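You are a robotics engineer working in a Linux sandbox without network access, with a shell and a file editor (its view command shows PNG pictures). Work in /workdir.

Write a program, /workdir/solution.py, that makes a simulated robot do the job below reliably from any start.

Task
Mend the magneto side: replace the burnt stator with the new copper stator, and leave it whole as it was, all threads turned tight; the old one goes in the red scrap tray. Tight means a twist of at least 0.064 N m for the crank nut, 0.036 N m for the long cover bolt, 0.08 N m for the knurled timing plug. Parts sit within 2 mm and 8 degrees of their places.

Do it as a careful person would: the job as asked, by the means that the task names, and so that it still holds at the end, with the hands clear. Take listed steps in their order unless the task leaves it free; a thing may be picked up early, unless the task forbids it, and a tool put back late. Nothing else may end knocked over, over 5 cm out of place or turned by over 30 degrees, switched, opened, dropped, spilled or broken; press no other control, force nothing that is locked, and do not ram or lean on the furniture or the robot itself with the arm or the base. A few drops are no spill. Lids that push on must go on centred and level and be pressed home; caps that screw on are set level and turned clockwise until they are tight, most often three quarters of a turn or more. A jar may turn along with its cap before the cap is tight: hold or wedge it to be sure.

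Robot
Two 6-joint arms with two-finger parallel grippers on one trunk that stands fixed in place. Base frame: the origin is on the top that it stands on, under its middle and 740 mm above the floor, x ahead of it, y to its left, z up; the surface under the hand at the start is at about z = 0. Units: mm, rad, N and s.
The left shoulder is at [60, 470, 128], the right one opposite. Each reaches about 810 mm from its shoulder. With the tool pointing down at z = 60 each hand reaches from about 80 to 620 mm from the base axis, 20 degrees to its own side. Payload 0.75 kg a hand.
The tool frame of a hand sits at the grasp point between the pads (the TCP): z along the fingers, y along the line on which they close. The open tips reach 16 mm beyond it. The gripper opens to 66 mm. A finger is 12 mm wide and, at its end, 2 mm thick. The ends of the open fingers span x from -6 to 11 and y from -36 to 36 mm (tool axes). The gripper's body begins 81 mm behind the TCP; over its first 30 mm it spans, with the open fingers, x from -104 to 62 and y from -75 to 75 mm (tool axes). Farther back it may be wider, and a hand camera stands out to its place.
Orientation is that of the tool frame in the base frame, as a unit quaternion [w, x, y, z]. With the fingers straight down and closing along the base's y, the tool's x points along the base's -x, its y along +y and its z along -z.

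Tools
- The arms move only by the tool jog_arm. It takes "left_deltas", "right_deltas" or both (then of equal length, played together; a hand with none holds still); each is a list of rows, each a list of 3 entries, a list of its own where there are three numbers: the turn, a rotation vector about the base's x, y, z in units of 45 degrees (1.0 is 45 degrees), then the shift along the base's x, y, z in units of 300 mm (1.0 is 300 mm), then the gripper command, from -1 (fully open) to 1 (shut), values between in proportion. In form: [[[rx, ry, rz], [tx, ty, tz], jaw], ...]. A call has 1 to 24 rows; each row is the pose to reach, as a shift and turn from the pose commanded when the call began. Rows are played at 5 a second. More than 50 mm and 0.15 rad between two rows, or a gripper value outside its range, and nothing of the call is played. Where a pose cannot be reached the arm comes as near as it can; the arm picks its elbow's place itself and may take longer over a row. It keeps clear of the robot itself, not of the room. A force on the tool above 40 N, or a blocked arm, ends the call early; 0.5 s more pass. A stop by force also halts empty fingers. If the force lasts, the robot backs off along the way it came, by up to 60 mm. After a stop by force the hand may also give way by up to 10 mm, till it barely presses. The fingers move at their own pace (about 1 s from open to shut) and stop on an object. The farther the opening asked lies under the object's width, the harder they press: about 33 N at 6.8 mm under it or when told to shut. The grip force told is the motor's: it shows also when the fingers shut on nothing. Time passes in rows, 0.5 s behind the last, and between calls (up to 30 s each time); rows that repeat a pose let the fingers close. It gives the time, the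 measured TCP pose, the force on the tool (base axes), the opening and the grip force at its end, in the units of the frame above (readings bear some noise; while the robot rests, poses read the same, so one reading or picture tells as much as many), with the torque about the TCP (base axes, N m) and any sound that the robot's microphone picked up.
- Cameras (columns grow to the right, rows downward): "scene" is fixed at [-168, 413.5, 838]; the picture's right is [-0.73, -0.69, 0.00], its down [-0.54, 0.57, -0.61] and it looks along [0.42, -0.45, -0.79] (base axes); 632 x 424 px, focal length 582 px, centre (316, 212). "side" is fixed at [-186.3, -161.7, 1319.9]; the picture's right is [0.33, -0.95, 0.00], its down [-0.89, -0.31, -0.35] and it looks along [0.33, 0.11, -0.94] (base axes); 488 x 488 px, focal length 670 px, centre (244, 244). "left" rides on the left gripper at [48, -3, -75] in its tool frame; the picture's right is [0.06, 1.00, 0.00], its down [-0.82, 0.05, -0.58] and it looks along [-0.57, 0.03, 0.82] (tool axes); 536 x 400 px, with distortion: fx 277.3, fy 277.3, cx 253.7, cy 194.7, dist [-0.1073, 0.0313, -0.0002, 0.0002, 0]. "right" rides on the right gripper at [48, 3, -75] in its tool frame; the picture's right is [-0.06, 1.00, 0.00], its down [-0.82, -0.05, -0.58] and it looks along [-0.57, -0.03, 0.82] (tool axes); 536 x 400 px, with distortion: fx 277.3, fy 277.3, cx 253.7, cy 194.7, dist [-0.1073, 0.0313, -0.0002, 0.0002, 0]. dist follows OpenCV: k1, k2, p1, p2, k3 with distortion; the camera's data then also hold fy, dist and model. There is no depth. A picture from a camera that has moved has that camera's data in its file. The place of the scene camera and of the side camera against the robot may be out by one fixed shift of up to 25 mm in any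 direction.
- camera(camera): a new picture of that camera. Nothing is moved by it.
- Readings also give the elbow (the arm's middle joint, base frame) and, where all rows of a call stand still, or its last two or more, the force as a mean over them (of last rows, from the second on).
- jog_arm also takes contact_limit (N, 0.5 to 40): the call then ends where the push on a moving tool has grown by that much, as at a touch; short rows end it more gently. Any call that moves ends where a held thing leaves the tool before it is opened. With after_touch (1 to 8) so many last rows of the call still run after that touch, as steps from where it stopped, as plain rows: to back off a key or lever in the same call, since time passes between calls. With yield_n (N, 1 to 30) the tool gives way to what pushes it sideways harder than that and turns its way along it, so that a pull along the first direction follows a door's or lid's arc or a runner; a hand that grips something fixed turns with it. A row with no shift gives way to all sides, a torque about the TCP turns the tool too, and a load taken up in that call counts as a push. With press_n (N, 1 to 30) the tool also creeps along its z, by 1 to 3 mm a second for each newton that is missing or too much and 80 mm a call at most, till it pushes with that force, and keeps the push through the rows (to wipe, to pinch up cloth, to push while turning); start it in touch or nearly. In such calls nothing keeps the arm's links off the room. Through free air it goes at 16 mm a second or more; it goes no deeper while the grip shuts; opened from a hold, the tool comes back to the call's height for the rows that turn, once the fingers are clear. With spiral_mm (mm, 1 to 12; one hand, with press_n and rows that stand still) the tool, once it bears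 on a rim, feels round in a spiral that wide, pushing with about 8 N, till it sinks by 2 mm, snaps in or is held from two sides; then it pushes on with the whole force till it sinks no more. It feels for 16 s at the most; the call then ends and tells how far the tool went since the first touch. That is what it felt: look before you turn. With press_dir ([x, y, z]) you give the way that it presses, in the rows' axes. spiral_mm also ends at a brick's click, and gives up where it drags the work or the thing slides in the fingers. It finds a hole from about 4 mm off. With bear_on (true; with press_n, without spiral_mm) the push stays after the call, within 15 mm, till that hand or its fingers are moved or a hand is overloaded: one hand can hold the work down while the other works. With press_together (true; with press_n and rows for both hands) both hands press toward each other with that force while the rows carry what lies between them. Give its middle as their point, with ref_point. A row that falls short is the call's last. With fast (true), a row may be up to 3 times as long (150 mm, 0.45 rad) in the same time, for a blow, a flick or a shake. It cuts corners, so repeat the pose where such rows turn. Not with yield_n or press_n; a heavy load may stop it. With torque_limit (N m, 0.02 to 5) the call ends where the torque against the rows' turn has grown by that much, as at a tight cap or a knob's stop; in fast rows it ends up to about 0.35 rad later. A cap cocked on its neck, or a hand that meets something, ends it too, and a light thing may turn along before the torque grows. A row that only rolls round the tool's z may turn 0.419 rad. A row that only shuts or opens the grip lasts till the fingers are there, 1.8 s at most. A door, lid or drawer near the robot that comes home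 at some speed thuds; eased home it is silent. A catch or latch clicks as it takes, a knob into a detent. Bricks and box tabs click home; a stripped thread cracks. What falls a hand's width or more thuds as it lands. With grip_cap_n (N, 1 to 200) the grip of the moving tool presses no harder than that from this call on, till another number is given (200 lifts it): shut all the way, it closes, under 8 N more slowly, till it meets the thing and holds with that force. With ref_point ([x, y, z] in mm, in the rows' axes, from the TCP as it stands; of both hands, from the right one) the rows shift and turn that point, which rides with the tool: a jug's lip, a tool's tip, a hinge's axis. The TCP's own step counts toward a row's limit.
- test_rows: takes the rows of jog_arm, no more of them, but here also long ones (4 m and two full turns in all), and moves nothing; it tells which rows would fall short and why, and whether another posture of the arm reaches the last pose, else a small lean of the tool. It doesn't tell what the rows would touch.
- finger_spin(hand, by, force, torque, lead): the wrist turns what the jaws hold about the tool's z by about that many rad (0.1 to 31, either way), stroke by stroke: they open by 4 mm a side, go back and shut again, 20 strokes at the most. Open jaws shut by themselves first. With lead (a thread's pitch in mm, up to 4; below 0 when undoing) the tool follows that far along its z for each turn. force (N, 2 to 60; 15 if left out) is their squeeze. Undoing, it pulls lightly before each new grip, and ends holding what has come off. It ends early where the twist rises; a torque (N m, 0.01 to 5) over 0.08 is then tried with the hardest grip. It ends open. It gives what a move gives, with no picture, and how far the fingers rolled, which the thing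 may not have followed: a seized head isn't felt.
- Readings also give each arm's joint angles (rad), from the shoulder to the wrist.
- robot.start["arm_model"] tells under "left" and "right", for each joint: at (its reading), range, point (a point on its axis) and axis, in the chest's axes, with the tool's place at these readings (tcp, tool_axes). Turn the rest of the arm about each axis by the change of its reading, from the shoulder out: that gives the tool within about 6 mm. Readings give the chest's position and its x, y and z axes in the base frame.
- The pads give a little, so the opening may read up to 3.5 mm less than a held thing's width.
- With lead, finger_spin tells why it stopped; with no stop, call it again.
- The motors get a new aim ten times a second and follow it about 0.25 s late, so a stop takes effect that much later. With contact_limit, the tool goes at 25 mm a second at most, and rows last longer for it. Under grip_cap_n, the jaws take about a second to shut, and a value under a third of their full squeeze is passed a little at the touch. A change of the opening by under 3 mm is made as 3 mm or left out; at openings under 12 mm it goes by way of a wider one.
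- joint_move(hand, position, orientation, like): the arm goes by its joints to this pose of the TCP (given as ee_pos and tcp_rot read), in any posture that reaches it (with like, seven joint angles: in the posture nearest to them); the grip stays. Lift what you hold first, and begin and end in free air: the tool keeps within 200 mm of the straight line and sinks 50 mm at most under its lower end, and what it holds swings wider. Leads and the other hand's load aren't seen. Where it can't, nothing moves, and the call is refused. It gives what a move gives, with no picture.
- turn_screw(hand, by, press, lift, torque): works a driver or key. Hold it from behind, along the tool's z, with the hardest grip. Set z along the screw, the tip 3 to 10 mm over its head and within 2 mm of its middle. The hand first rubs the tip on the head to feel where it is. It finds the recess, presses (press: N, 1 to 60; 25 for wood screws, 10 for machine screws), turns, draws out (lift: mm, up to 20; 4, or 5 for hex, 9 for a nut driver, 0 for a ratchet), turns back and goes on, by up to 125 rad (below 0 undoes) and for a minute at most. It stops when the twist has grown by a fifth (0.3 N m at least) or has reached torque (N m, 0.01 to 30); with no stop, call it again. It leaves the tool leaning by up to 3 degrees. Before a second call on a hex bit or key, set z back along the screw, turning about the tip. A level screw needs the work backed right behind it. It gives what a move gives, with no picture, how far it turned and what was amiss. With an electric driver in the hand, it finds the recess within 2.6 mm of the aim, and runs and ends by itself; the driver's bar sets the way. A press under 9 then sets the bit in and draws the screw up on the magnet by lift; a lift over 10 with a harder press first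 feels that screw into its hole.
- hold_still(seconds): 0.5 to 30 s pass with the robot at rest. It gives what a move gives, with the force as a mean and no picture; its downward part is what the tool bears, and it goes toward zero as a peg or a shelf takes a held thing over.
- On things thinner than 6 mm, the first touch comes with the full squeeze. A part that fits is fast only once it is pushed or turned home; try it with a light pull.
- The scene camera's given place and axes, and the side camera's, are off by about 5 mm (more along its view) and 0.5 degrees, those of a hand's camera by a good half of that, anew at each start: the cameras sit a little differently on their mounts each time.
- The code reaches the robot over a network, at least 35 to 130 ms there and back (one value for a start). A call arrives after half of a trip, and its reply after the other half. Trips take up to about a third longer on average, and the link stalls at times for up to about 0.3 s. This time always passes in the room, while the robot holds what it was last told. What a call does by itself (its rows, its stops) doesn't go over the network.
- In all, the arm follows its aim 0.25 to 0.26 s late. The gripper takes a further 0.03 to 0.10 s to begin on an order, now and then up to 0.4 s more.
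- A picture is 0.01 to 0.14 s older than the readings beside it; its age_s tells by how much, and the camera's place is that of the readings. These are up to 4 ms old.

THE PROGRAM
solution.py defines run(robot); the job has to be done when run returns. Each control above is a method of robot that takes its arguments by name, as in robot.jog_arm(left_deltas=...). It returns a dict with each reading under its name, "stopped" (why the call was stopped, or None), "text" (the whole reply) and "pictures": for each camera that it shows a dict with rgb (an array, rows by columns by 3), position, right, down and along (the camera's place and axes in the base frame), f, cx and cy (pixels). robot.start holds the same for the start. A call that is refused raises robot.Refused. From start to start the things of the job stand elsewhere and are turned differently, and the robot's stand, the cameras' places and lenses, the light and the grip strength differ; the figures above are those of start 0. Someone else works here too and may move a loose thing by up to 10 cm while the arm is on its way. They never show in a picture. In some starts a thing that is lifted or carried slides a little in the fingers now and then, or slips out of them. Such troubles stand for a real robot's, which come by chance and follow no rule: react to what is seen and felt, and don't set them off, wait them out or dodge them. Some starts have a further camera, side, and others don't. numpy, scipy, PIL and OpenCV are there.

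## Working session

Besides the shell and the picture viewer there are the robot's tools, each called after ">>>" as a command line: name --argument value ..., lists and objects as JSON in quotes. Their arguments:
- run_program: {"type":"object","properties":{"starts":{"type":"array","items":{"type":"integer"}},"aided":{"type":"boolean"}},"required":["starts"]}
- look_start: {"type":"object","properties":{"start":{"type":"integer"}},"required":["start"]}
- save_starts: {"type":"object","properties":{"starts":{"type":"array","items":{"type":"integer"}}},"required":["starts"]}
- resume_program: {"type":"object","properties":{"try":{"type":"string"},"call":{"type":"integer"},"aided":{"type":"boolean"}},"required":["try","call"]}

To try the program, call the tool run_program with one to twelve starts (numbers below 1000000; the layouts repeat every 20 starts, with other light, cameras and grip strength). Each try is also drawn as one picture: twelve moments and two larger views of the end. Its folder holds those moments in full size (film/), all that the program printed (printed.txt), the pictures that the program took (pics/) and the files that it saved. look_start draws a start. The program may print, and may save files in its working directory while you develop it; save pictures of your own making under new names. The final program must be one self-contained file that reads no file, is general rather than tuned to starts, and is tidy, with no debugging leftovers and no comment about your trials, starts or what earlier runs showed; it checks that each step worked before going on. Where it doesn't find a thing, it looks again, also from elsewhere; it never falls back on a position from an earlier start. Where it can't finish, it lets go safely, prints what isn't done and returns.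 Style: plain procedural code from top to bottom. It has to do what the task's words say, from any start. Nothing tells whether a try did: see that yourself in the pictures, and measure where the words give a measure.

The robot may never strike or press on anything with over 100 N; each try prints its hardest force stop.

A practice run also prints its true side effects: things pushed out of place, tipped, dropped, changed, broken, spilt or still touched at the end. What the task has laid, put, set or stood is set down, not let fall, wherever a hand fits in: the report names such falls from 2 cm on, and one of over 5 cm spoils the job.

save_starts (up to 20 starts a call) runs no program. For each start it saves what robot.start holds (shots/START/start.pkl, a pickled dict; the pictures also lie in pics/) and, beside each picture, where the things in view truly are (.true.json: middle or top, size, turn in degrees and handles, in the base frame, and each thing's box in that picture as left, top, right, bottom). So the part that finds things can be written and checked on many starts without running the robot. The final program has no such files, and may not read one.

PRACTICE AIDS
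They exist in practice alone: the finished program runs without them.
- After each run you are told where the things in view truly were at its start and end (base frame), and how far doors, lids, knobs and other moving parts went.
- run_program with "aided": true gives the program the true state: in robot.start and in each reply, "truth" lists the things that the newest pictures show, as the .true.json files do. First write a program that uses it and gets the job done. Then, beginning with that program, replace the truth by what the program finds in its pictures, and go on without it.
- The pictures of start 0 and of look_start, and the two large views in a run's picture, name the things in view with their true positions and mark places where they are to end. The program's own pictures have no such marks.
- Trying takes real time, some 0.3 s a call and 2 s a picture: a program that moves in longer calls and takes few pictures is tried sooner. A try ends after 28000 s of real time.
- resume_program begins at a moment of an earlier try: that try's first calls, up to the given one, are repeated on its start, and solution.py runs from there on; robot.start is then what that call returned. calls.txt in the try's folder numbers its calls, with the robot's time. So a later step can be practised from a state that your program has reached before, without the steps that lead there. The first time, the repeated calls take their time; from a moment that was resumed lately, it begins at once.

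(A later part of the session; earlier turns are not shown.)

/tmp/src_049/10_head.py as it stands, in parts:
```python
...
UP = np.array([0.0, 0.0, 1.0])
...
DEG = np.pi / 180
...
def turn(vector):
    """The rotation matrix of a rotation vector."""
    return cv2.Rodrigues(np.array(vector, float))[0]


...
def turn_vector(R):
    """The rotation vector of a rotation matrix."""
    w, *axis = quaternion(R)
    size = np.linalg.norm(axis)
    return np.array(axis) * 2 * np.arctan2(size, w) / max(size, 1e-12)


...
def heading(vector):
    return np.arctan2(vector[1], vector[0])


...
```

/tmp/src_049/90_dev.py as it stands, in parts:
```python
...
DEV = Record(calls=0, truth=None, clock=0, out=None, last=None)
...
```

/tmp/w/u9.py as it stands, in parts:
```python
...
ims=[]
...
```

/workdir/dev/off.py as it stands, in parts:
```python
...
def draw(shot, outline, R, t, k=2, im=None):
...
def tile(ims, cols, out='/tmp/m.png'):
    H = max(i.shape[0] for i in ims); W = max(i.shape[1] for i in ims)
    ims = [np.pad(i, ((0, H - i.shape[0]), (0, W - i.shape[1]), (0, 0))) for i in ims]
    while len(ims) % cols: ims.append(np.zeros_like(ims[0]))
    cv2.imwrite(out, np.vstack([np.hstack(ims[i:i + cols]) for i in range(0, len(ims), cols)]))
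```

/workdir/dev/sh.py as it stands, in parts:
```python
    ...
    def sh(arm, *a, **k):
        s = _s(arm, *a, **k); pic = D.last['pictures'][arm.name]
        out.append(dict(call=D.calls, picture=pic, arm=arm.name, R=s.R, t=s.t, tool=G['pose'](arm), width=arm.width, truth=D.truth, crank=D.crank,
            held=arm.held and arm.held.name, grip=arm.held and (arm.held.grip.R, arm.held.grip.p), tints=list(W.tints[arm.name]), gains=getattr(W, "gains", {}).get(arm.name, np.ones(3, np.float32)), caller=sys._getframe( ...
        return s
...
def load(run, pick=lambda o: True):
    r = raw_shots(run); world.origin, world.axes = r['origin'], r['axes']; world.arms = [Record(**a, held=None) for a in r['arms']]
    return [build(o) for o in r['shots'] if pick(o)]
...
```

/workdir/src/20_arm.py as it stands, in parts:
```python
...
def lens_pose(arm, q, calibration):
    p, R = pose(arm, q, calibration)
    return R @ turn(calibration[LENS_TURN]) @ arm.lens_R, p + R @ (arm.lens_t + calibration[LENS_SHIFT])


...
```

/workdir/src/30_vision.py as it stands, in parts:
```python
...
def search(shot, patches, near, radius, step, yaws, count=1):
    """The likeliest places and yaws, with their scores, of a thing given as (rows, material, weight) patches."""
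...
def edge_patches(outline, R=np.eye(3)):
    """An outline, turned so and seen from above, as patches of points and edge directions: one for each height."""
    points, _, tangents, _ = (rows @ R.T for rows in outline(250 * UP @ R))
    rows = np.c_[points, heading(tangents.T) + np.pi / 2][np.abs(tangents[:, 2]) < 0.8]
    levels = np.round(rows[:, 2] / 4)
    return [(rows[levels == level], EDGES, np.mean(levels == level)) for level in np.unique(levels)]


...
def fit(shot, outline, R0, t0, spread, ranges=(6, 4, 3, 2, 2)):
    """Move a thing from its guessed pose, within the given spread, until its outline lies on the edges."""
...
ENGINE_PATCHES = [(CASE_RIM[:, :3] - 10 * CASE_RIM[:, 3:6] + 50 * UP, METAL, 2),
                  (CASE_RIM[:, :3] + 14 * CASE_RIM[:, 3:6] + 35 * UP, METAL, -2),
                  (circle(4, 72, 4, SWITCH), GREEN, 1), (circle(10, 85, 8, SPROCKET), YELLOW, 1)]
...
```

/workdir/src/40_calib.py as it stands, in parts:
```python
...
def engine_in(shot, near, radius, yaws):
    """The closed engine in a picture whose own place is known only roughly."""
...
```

View /tmp/w/c.png

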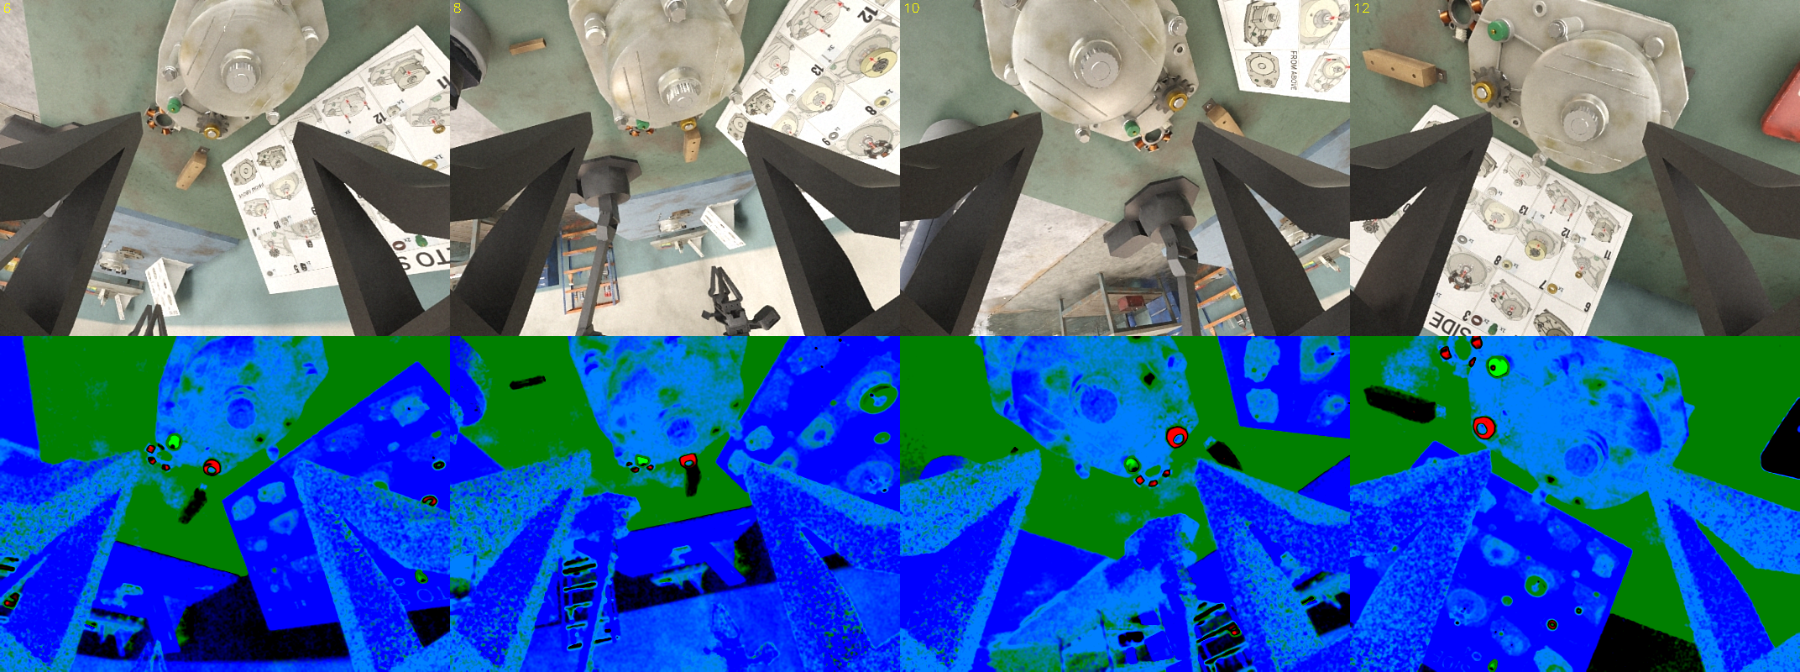

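```bash
cd /workdir; sed -n 1,62p src/20_arm.py; cat > /tmp/w/conv.py <<'E'
exec(open('/workdir/dev/sh.py').read()); DEV.out=open('/dev/null','w')
exec(open(sys.argv[1]).read()); k=float(sys.argv[2]); res=[]; t0=time.time()
for f in sorted(glob.glob('/tmp/shots/056*.pkl')):
    run=os.path.basename(f)[:-4]; S=load(run,lambda o:o.get('survey') and o['caller']=='sight_engine'); row=''
    for name in ('left','right'):
        for s in [s for s in S if s.arm.name==name][:7:2]:
            R1,t1=s.R,s.t; cal=s.arm.calibration*(1-k); s.R,s.t=lens_pose(s.arm,s.q,cal)
            g=engine_in(s,np.zeros(3),90,np.arange(-12,13,2)); fo=fit(s,closed_engine_outline,g.R,g.t,[5]*3+[0.03]*3,(5,3,2,2))
            err=np.linalg.norm((fo.t-s.t)@s.R-(-t1)@R1); ok=fo.count>=45 and fo.share>=0.55
            res.append((ok and err<3,ok and err>=3)); row+='.' if res[-1][0] else 'W' if res[-1][1] else 'x'
        row+=' '
    print(run[-3:],row,end='| ')
print(np.mean(res,0),round((time.time()-t0)/len(res),1),'s')
E
echo > /tmp/w/v0.py; python /tmp/w/conv.py /tmp/w/v0.py 1 & python /tmp/w/conv.py /tmp/w/v0.py 1.5; wait
```

```text
# ---------------------------------------------------------------- arm model

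JOINTS = [0, 1, 3, 4, 5, 6]
ROLL_END = 2.7
POLE_RADIUS = 24
# Calibration: joint offsets, camera shift, camera turn, give under gravity, shift of the arm.
OFFSETS, LENS_SHIFT, LENS_TURN, GIVE, SHIFT = (slice(a, b) for a, b in ((0, 6), (6, 9), (9, 12), (12, 15), (15, 18)))
CALIBRATION_SPREAD = np.array([.02, .015, .015, .05, .05, .05] + [3] * 3 + [.005] * 3 + [.015] * 3 + [30, 30, 3])


def make_arm(start, name):
    """All that is kept about one arm, beginning with its nominal model in the base frame."""
    model, picture = start['arm_model'][name], start['pictures'][name]
    chest, middle = nearest_rotation(np.array(start['chest axes']).T), np.array(start['chest position'])
    axes = np.array(model['axis'])[JOINTS] @ chest.T
    tool = from_quaternion(start[name + '_tcp_rot'])
    lens_R, lens_t = camera_place(picture)
    return Record(name=name, side=1 if name == 'left' else -1, zero=np.array(model['at'])[JOINTS],
                  points=np.array(model['point'])[JOINTS] @ chest.T + middle,
                  axes=axes / np.linalg.norm(axes, axis=1)[:, None],
                  tcp=chest @ model['tcp'] + middle, tool=chest @ nearest_rotation(np.array(model['tool_axes']).T),
                  lens_R=tool.T @ lens_R, lens_t=(lens_t - start[name + '_ee_pos']) @ tool,
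                  calibration=np.zeros(18), expected=np.zeros(18), spread=CALIBRATION_SPREAD.copy(), views=[],
                  jaw=-1.0, load=0.0, held=None, parked=False)


def forward(arm, q):
    """The nominal TCP, tool axes and Jacobian in the base frame."""
    R, t, axes, points = np.eye(3), np.zeros(3), [], []
    for axis, point, angle in zip(arm.axes, arm.points, q - arm.zero):
        axes.append(R @ axis)
        points.append(R @ point + t)
        R = R @ turn(axis * angle)
        t = points[-1] - R @ point
    p, axes = R @ arm.tcp + t, np.array(axes)
    return p, R @ arm.tool, np.vstack([np.cross(axes, p - np.array(points)).T, axes.T])


def weight_levers(arm, q):
    """How strongly the hand's weight turns each joint; about 1 at the shoulder of a stretched arm."""
    _, R, J = forward(arm, q)
    return (J[2] + np.cross(J[3:].T, -130 * R[:, 2])[:, 2]) / 500


def joint_errors(arm, q, calibration):
    at_shoulder, at_elbow, at_wrist = calibration[GIVE]
    return calibration[OFFSETS] + weight_levers(arm, q) * [0, at_shoulder, at_elbow, at_wrist, at_wrist, 0]


def pose(arm, q=None, calibration=None):
    """Where the tool truly is at these readings."""
    q = arm.q if q is None else q
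    calibration = arm.calibration if calibration is None else calibration
    p, R, _ = forward(arm, q + joint_errors(arm, q, calibration))
    return (p - world.origin) @ world.axes - calibration[SHIFT], world.axes.T @ R


def lens_pose(arm, q, calibration):
    p, R = pose(arm, q, calibration)
    return R @ turn(calibration[LENS_TURN]) @ arm.lens_R, p + R @ (arm.lens_t + calibration[LENS_SHIFT])


006 Wx.x .... | 402 .xx. x..x | 403 xxxx ..xx | 404 ..xx ..x. | 405 ...x ..xx | 409 ..x. ..xx | 410 xxxx .... | 411 .x.x ...x | 412 .xx. xxxx | 414 ..x. ...x | 415 .... ..W. | 418 ...x ..x. | [0.58 0.02] 0.4 s
006 .... .... | 402 .xxx ...x | 403 .xWx .... | 404 .... ..x. | 405 .... ..xx | 409 .... ..xx | 410 xxxx .... | 411 .x.. ...x | 412 .xx. .x.x | 414 .... ...x | 415 .... ..x. | 418 ...x ..x. | [0.73 0.01] 0.4 s
```

```bash
cd /workdir; cat > /tmp/w/v1.py <<'E'
from itertools import product
def engine_in(shot, near, radius, yaws):
    guess = search(shot, ENGINE_PATCHES, near, radius, 4, yaws * DEG)[0]
    scale = shot.focal[0] / np.linalg.norm(shot.t - guess.t)
    spread, ranges = [15, 15, 15] + [0.01 if scale < 0.85 else 0.06] * 2 + [0.06], (8, 6, 4, 3, 2, 2)
    fits = []
    for z, *degrees in product((0, 12, -12), (0, -5, 5), (0, -5, 5), (0, -5, 5)):
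        R = turn(np.array(degrees) * DEG)
        fits.append(fit(shot, closed_engine_outline, R @ guess.R, guess.t + (z + 60) * UP - 60 * R[:, 2], spread, ranges))
        if fits[-1].share > 0.85: break
    return max(fits, key=lambda found: found.count)
E
python /tmp/w/conv.py /tmp/w/v1.py 1 & python /tmp/w/conv.py /tmp/w/v1.py 1.5; wait
```

```text
006 .... .... | 402 .x.x ...W | 403 ...W .... | 404 .... .... | 405 .... .... | 409 .... ...x | 410 xxx. .... | 411 .x.. ...x | 412 .x.. ...x | 414 .... ...x | 415 .... ..x. | 418 ...x ..x. | [0.83 0.02] 1.1 s
006 .... .... | 402 .x.. .... | 403 .xxx ...x | 404 .... ..x. | 405 .... ...x | 409 .... ...x | 410 xxxx .... | 411 .x.x ...x | 412 .xx. ...x | 414 .... .... | 415 .... .... | 418 .... ..x. | [0.8 0. ] 1.5 s
```

```bash
cd /workdir; cat > /tmp/w/a.py <<'E'
exec(open('/workdir/dev/sh.py').read()); DEV.out=open('/dev/null','w'); ims=[]
for run,name,idx in (('410','left',(0,2,4,6)),('403','left',(2,4,6)),('412','left',(2,4)),('412','right',(6,)),('418','right',(4,)),('402','left',(2,))):
    S=load('056_start'+run,lambda o:o.get('survey') and o['caller']=='sight_engine'); S=[s for s in S if s.arm.name==name]
    for i in idx:
        s=S[i]; R1,t1=s.R,s.t; s.R,s.t=lens_pose(s.arm,s.q,np.zeros(18)); Rt=s.R@R1.T; tt=s.t-Rt@t1
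        g=search(s,ENGINE_PATCHES,np.zeros(3),90,4,np.arange(-12,13,2)*DEG)[0]
        fo=fit(s,closed_engine_outline,Rt,tt,[5]*3+[0.03]*3,(5,3,2,2))
        print(run,name,i,'true',tt,turn_vector(Rt)/DEG,'at60',tt+60*Rt[:,2],'guess',g.t,round(heading(g.R[:,0])/DEG),round(float(g.score),2),'best',fo.count,round(fo.share,2))
        ims.append(cv2.resize(draw(s,closed_engine_outline,g.R,g.t),(450,336),interpolation=cv2.INTER_AREA))
tile(ims,4,'/tmp/w/c.png')
E
python /tmp/w/a.py
```

```text
410 left 0 true [24.32 19.54 -7.51] [ 3.88 -2.42 -5.07] at60 [21.62 15.6  52.3 ] guess [28. 32.  0.] -10 0.35 best 209 0.93
410 left 2 true [23.12 19.05 -7.33] [ 4.14 -2.36 -5.2 ] at60 [20.46 14.83 52.46] guess [32. 28.  0.] -10 0.28 best 205 0.94
410 left 4 true [24.95 16.96 -5.3 ] [ 3.87 -2.57 -5.41] at60 [22.08 13.05 54.5 ] guess [28. 24.  0.] -10 0.39 best 187 0.93
410 left 6 true [20.09 14.57 -5.57] [ 3.98 -2.43 -5.38] at60 [17.36 10.53 54.23] guess [20. 20.  0.] -4 0.36 best 141 0.89
403 left 2 true [-11.13 -36.51   8.9 ] [-3.2   4.52  2.83] at60 [ -6.49 -33.04  68.62] guess [-12. -40.   0.] 6 0.26 best 199 0.9
403 left 4 true [ -6.97 -33.4    5.03] [-3.35  4.58  3.32] at60 [ -2.28 -29.76  64.73] guess [ -4. -32.   0.] 6 0.35 best 166 0.94
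403 left 6 true [ -8.16 -30.98   5.71] [-2.87  4.32  3.28] at60 [ -3.73 -27.84  65.47] guess [-16. -28.   0.] 8 0.29 best 147 0.99
412 left 2 true [ 5.09 12.9  -3.42] [1.62 0.35 1.26] at60 [ 5.48 11.21 56.55] guess [ 16. -92.   0.] 8 0.11 best 207 0.9
412 left 4 true [ 5.02 17.49 -3.16] [2.16 0.42 1.27] at60 [ 5.49 15.23 56.79] guess [ 4. 24.  0.] 0 0.24 best 163 0.91
412 right 6 true [ 18.77 -13.86   0.33] [-3.5  -2.44  0.44] at60 [ 16.2  -10.2   60.17] guess [  4. -24.   0.] 4 0.14 best 198 0.93
418 right 4 true [ 1.83 -9.46  2.92] [-0.59  0.27 -1.16] at60 [ 2.12 -8.85 62.92] guess [-16. -16.   0.] 8 0.2 best 149 0.94
402 left 2 true [14.09  7.25 -0.81] [ 3.53 -1.44  3.29] at60 [12.69  3.51 59.06] guess [12. 12.  0.] 6 0.28 best 206 0.9
```

```bash
cd /workdir; cat > /tmp/w/v2.py <<'E'
from itertools import product
K=float(os.environ.get('K',6)); STEP=float(os.environ.get('STEP',4)); ZS=eval(os.environ.get('ZS','(0,)'))
EP=[(r,m,w*K) for r,m,w in edge_patches(closed_engine_outline)]
def engine_in(shot, near, radius, yaws):
    guesses = [g for z in ZS for g in search(shot, ENGINE_PATCHES+EP, near+z*UP, radius, STEP, yaws * DEG, 3)]
    fits = []
    for degrees in product((0, -4, 4), (0, -4, 4)):
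      for guess in sorted(guesses,key=lambda g:-g.score)[:3]:
        scale = shot.focal[0] / np.linalg.norm(shot.t - guess.t)
        spread, ranges = [15, 15, 15] + [0.01 if scale < 0.85 else 0.06] * 2 + [0.06], (8, 6, 4, 3, 2, 2)
        R = turn(np.array([*degrees,0]) * DEG)
        fits.append(fit(shot, closed_engine_outline, R @ guess.R, guess.t + 60 * (UP - R[:, 2]), spread, ranges))
        if fits[-1].share > 0.85: return fits[-1]
    return max(fits, key=lambda found: found.count)
E
K=6 python /tmp/w/conv.py /tmp/w/v2.py 1.5 & K=20 python /tmp/w/conv.py /tmp/w/v2.py 1.5; wait;  K=12 ZS='(-10,0,10)' python /tmp/w/conv.py /tmp/w/v2.py 1.5 & K=12 STEP=3 python /tmp/w/conv.py /tmp/w/v2.py 1.5; wait
```

```text
006 .... .... | 402 .... .... | 403 ..x. .... | 404 .... .... | 405 .... .... | 409 .... .... | 410 .xxx .... | 411 .... .... | 412 .... .... | 414 .... .... | 415 .... .... | 418 .... .... | [0.96 0.  ] 0.4 s
006 .... .... | 402 .... .... | 403 ..xx .... | 404 .... .... | 405 .... ...x | 409 .... .... | 410 Wxxx .... | 411 .... .... | 412 .... .... | 414 .... .... | 415 .... .... | 418 .... .... | [0.93 0.01] 0.5 s
006 .... .... | 402 .... .... | 403 ..x. .... | 404 .... .... | 405 .... ...x | 409 .... .... | 410 .xxx .... | 411 .... .... | 412 .... .... | 414 .... .... | 415 .... .... | 418 .... .... | [0.95 0.  ] 0.5 s
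006 .... .... | 402 .... .... | 403 ..x. .... | 404 .... .... | 405 .... .... | 409 .... .... | 410 ..x. .... | 411 .... .... | 412 .... .... | 414 .... .... | 415 .... .... | 418 .... .... | [0.98 0.  ] 0.5 s
```

```bash
cd /workdir; ls; ls src; wc -l src/*; cat build.sh final.sh; cat /tmp/w/v2.py
```

```text
__pycache__
build.sh
dev
final.sh
pics
runs
shots
solution.py
src
start0
10_head.py
20_arm.py
30_vision.py
40_calib.py
45_bench.py
50_parts.py
55_threads.py
60_job.py
90_dev.py
   91 src/10_head.py
  307 src/20_arm.py
  368 src/30_vision.py
  146 src/40_calib.py
  162 src/45_bench.py
  503 src/50_parts.py
  110 src/55_threads.py
  255 src/60_job.py
   48 src/90_dev.py
 1990 total
#!/bin/bash
# usage: build.sh [jobfile] [resume-run resume-call]
cd /workdir; job=${1:-src/60_job.py}
{ cat src/[1-5]*.py $job src/90_dev.py; if [ -n "$2" ]; then echo "RESUME = ('$2', $3)"; else echo "RESUME = None"; fi; } > solution.py
python -m py_compile solution.py
#!/bin/bash
# the program without the development notes
cd /workdir; cat src/[1-6]*.py | grep -v "^ *note(\|: note(" > solution.py; python -m py_compile solution.py
grep -n "note(\|true(\|DEV" solution.py; awk 'length>120{print FILENAME": "FNR": "length}' solution.py; wc -l solution.py
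from itertools import product
K=float(os.environ.get('K',6)); STEP=float(os.environ.get('STEP',4)); ZS=eval(os.environ.get('ZS','(0,)'))
EP=[(r,m,w*K) for r,m,w in edge_patches(closed_engine_outline)]
def engine_in(shot, near, radius, yaws):
    guesses = [g for z in ZS for g in search(shot, ENGINE_PATCHES+EP, near+z*UP, radius, STEP, yaws * DEG, 3)]
    fits = []
    for degrees in product((0, -4, 4), (0, -4, 4)):
      for guess in sorted(guesses,key=lambda g:-g.score)[:3]:
        scale = shot.focal[0] / np.linalg.norm(shot.t - guess.t)
        spread, ranges = [15, 15, 15] + [0.01 if scale < 0.85 else 0.06] * 2 + [0.06], (8, 6, 4, 3, 2, 2)
        R = turn(np.array([*degrees,0]) * DEG)
        fits.append(fit(shot, closed_engine_outline, R @ guess.R, guess.t + 60 * (UP - R[:, 2]), spread, ranges))
        if fits[-1].share > 0.85: return fits[-1]
    return max(fits, key=lambda found: found.count)
```

```bash
cd /workdir; cat src/40_calib.py; cat /tmp/w/conv.py
```

```text
# ---------------------------------------------------------------- finding the engine and calibrating the arms

FREE_SIGHT = np.array([-np.sin(15 * DEG), 0, np.cos(15 * DEG)])
# Views of the engine: the point looked at, the distance, the roll and the outward lean in degrees.
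CALIBRATION_VIEWS = [((0, -40, 60), 330, 0, 10), ((0, -20, 60), 300, -0.6, 30), ((5, -30, 60), 280, -1.3, 0),
                     ((5, -30, 60), 280, 1.3, 0), ((10, -50, 60), 230, 0.6, 0), ((0, -10, 60), 240, 2.6, 0),
                     ((0, -10, 60), 240, -2.6, 0)]


def overlook(arm, degrees, radius=240, z=320):
    """Swing to a high place on the arm's own side, at this bearing from straight ahead toward the middle."""
    p = shoulder(arm) + polar(radius, -arm.side * degrees, z) @ world.axes
    swing(arm, readings_for(arm, p, upright(arm, p)))


def leaning(arm, p, R):
    """These tool axes, leant outward as far as it takes to keep the elbow well bent at p."""
    across = np.cross(UP, p - shoulder(arm)) / reach(arm, p)
    for degrees in range(0, 60, 2):
        leant = turn(-across * degrees * DEG) @ R
        if stretch(arm, p, leant) < 570:
            break
    return leant


def view_pose(arm, target, distance, angle, lean=0):
    """A tool pose whose camera sees the target in the part of its picture that is free of the fingers."""
    across = np.cross(UP, target - shoulder(arm)) / reach(arm, target)
    for degrees in range(lean, 60, 2):
        R = turn(-across * degrees * DEG) @ upright(arm, target, angle)
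        p = target - R @ (distance * FREE_SIGHT + arm.lens_t)
        if np.allclose(leaning(arm, p, R), R):
            break
    return p, R


def engine_in(shot, near, radius, yaws):
    """The closed engine in a picture whose own place is known only roughly."""
    guess = search(shot, ENGINE_PATCHES, near, radius, 4, yaws * DEG)[0]
    scale = shot.focal[0] / np.linalg.norm(shot.t - guess.t)
    spread, ranges = [15, 15, 15] + [0.01 if scale < 0.85 else 0.06] * 2 + [0.06], (8, 6, 4, 3, 2, 2)
    fits = [fit(shot, closed_engine_outline, spin(degrees * DEG) @ guess.R, guess.t + z * UP, spread, ranges)
            for degrees in (-4, 0, 4) for z in (0, 10)]
    return max(fits, key=lambda found: found.count)


def find_engine(start):
    """Set the frame of all places on the engine, from the first picture that shows it."""
    def pictures():
        yield from (fixed_shot(picture, name) for name, picture in start['pictures'].items() if 'dist' not in picture)
        for arm in world.arms:
            overlook(arm, 0)
        yield fixed_shot(call('camera', camera='scene')['pictures']['scene'], 'scene')
        for arm in world.arms:
            for degrees in (40, 70):
                overlook(arm, degrees, 400)
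                yield shoot(arm, True)
            overlook(arm, 0)

    for shot in pictures():
        found = engine_in(shot, np.array([250.0, 0, 0]), 250, np.arange(0, 360, 3))
        if found.share > 0.75 and found.count > 100:
            world.origin, world.axes = found.t * FLAT, spin(heading(found.R[:, 0]))
            return
    raise Stuck('the engine was not found')


def sight_engine(arm):
    """Take a picture, fit the engine in it and let that improve the arm's calibration. None if it does not fit."""
    shot = shoot(arm, len(arm.views) < 6)
    guess, spread = Record(R=np.eye(3), t=np.zeros(3)), [5] * 3 + [0.03] * 3
    if len(arm.views) < 4:
        guess = engine_in(shot, np.zeros(3), 90, np.arange(-12, 13, 2))
    found = fit(shot, world.outline, guess.R, guess.t, spread, (5, 3, 2, 2))
    note('sight', arm.name, len(arm.views), found.count, round(found.share, 2), found.t, turn_vector(found.R) / DEG)
    if found.count < 45 or found.share < 0.55:
        return None
    doubt = np.linalg.inv(found.information + np.diag(1 / np.array(spread) ** 2)) * 2
    whitener = np.linalg.inv(np.linalg.cholesky(doubt + np.diag([0.25 ** 2] * 3 + [0.0012 ** 2] * 3)))
    arm.views.append((arm.q, shot.R.T @ found.R, (found.t - shot.t) @ shot.R, whitener))
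    recalibrate(arm)
    return shot


def recalibrate(arm):
    """Find the calibration with which all views, and above all the newest, put the engine at the origin."""
    def misses(calibration):
        rows = []
        for q, R_seen, t_seen, whitener in arm.views:
            R, t = lens_pose(arm, q, calibration)
            rows.append(whitener @ np.r_[R @ t_seen + t, turn_vector(R @ R_seen)])
        return np.array(rows)

    for round_ in range(4):
        miss = misses(arm.calibration)
        J = np.array([(misses(arm.calibration + 1e-4 * step) - miss).ravel() / 1e-4 for step in np.diag(arm.spread)]).T
        weight = np.repeat(1 / (1 + (miss ** 2).sum(1) / 25 * (round_ > 0)), 6)
        weight[-6:] *= max(1, len(miss) / 3)
        strayed = (arm.calibration - arm.expected) / arm.spread
        step = np.linalg.solve(J.T @ (J * weight[:, None]) + np.eye(18), J.T @ (weight * miss.ravel()) + strayed)
        arm.calibration = arm.calibration - step * arm.spread


def measure_fingers(arm, shots):
    """Views of the engine do not tell how far the fingertips lie before the camera; their own edges do."""
    shifts = []
    for shot in shots:
        shot = Record(**{**vars(shot), 'clear': np.ones_like(shot.clear)})
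        shot.R, shot.t = turn(arm.calibration[LENS_TURN]) @ arm.lens_R, arm.lens_t + arm.calibration[LENS_SHIFT]
        fits = [fit(shot, finger_outline(shot.width), np.eye(3), z * UP, [0.5, 0.5, 4] + [1e-4] * 3, (5, 3, 2))
                for z in (-5, 0, 5)]
        best = max(fits, key=lambda found: found.count)
        if best.share > 0.6:
            shifts.append(best.t)
    note('fingers', arm.name, len(shifts), np.median(shifts, 0), np.std(shifts, 0))
    if not shifts:
        raise Stuck(f'the {arm.name} camera does not show its fingers')
    arm.expected[8], arm.spread[8] = arm.calibration[8] - np.median(shifts, 0)[2], 0.05
    recalibrate(arm)


def calibrate(arm):
    """Look at the engine from several sides until the arm's errors are known. Gives the pictures."""
    shots = []
    for attempt in range(2):
        for target, distance, angle, lean in CALIBRATION_VIEWS:
            p, R = view_pose(arm, np.array(target) + attempt * 20 * UP, distance, angle, lean)
            if clears_pole(p, R):
                swing(arm, readings_for(arm, p, R))
                shots.append(sight_engine(arm))
        shots = [shot for shot in shots if shot]
        if len(shots) >= 6:
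            measure_fingers(arm, shots)
            return shots
    raise Stuck(f'the {arm.name} camera does not get a clear view of the engine')


def begin(robot):
    world.robot, world.outline, world.snapped = robot, closed_engine_outline, False
    world.origin, world.axes, world.gains, world.tints = np.zeros(3), np.eye(3), {}, {}
    world.arms = [make_arm(robot.start, name) for name in ('left', 'right')]
    take_readings(robot.start)
    for arm in world.arms:
        swing(arm, arm.q)


exec(open('/workdir/dev/sh.py').read()); DEV.out=open('/dev/null','w')
exec(open(sys.argv[1]).read()); k=float(sys.argv[2]); res=[]; t0=time.time()
for f in sorted(glob.glob('/tmp/shots/056*.pkl')):
    run=os.path.basename(f)[:-4]; S=load(run,lambda o:o.get('survey') and o['caller']=='sight_engine'); row=''
    for name in ('left','right'):
        for s in [s for s in S if s.arm.name==name][:7:2]:
            R1,t1=s.R,s.t; cal=s.arm.calibration*(1-k); s.R,s.t=lens_pose(s.arm,s.q,cal)
            g=engine_in(s,np.zeros(3),90,np.arange(-12,13,2)); fo=fit(s,closed_engine_outline,g.R,g.t,[5]*3+[0.03]*3,(5,3,2,2))
            err=np.linalg.norm((fo.t-s.t)@s.R-(-t1)@R1); ok=fo.count>=45 and fo.share>=0.55
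            res.append((ok and err<3,ok and err>=3)); row+='.' if res[-1][0] else 'W' if res[-1][1] else 'x'
        row+=' '
    print(run[-3:],row,end='| ')
print(np.mean(res,0),round((time.time()-t0)/len(res),1),'s')
```

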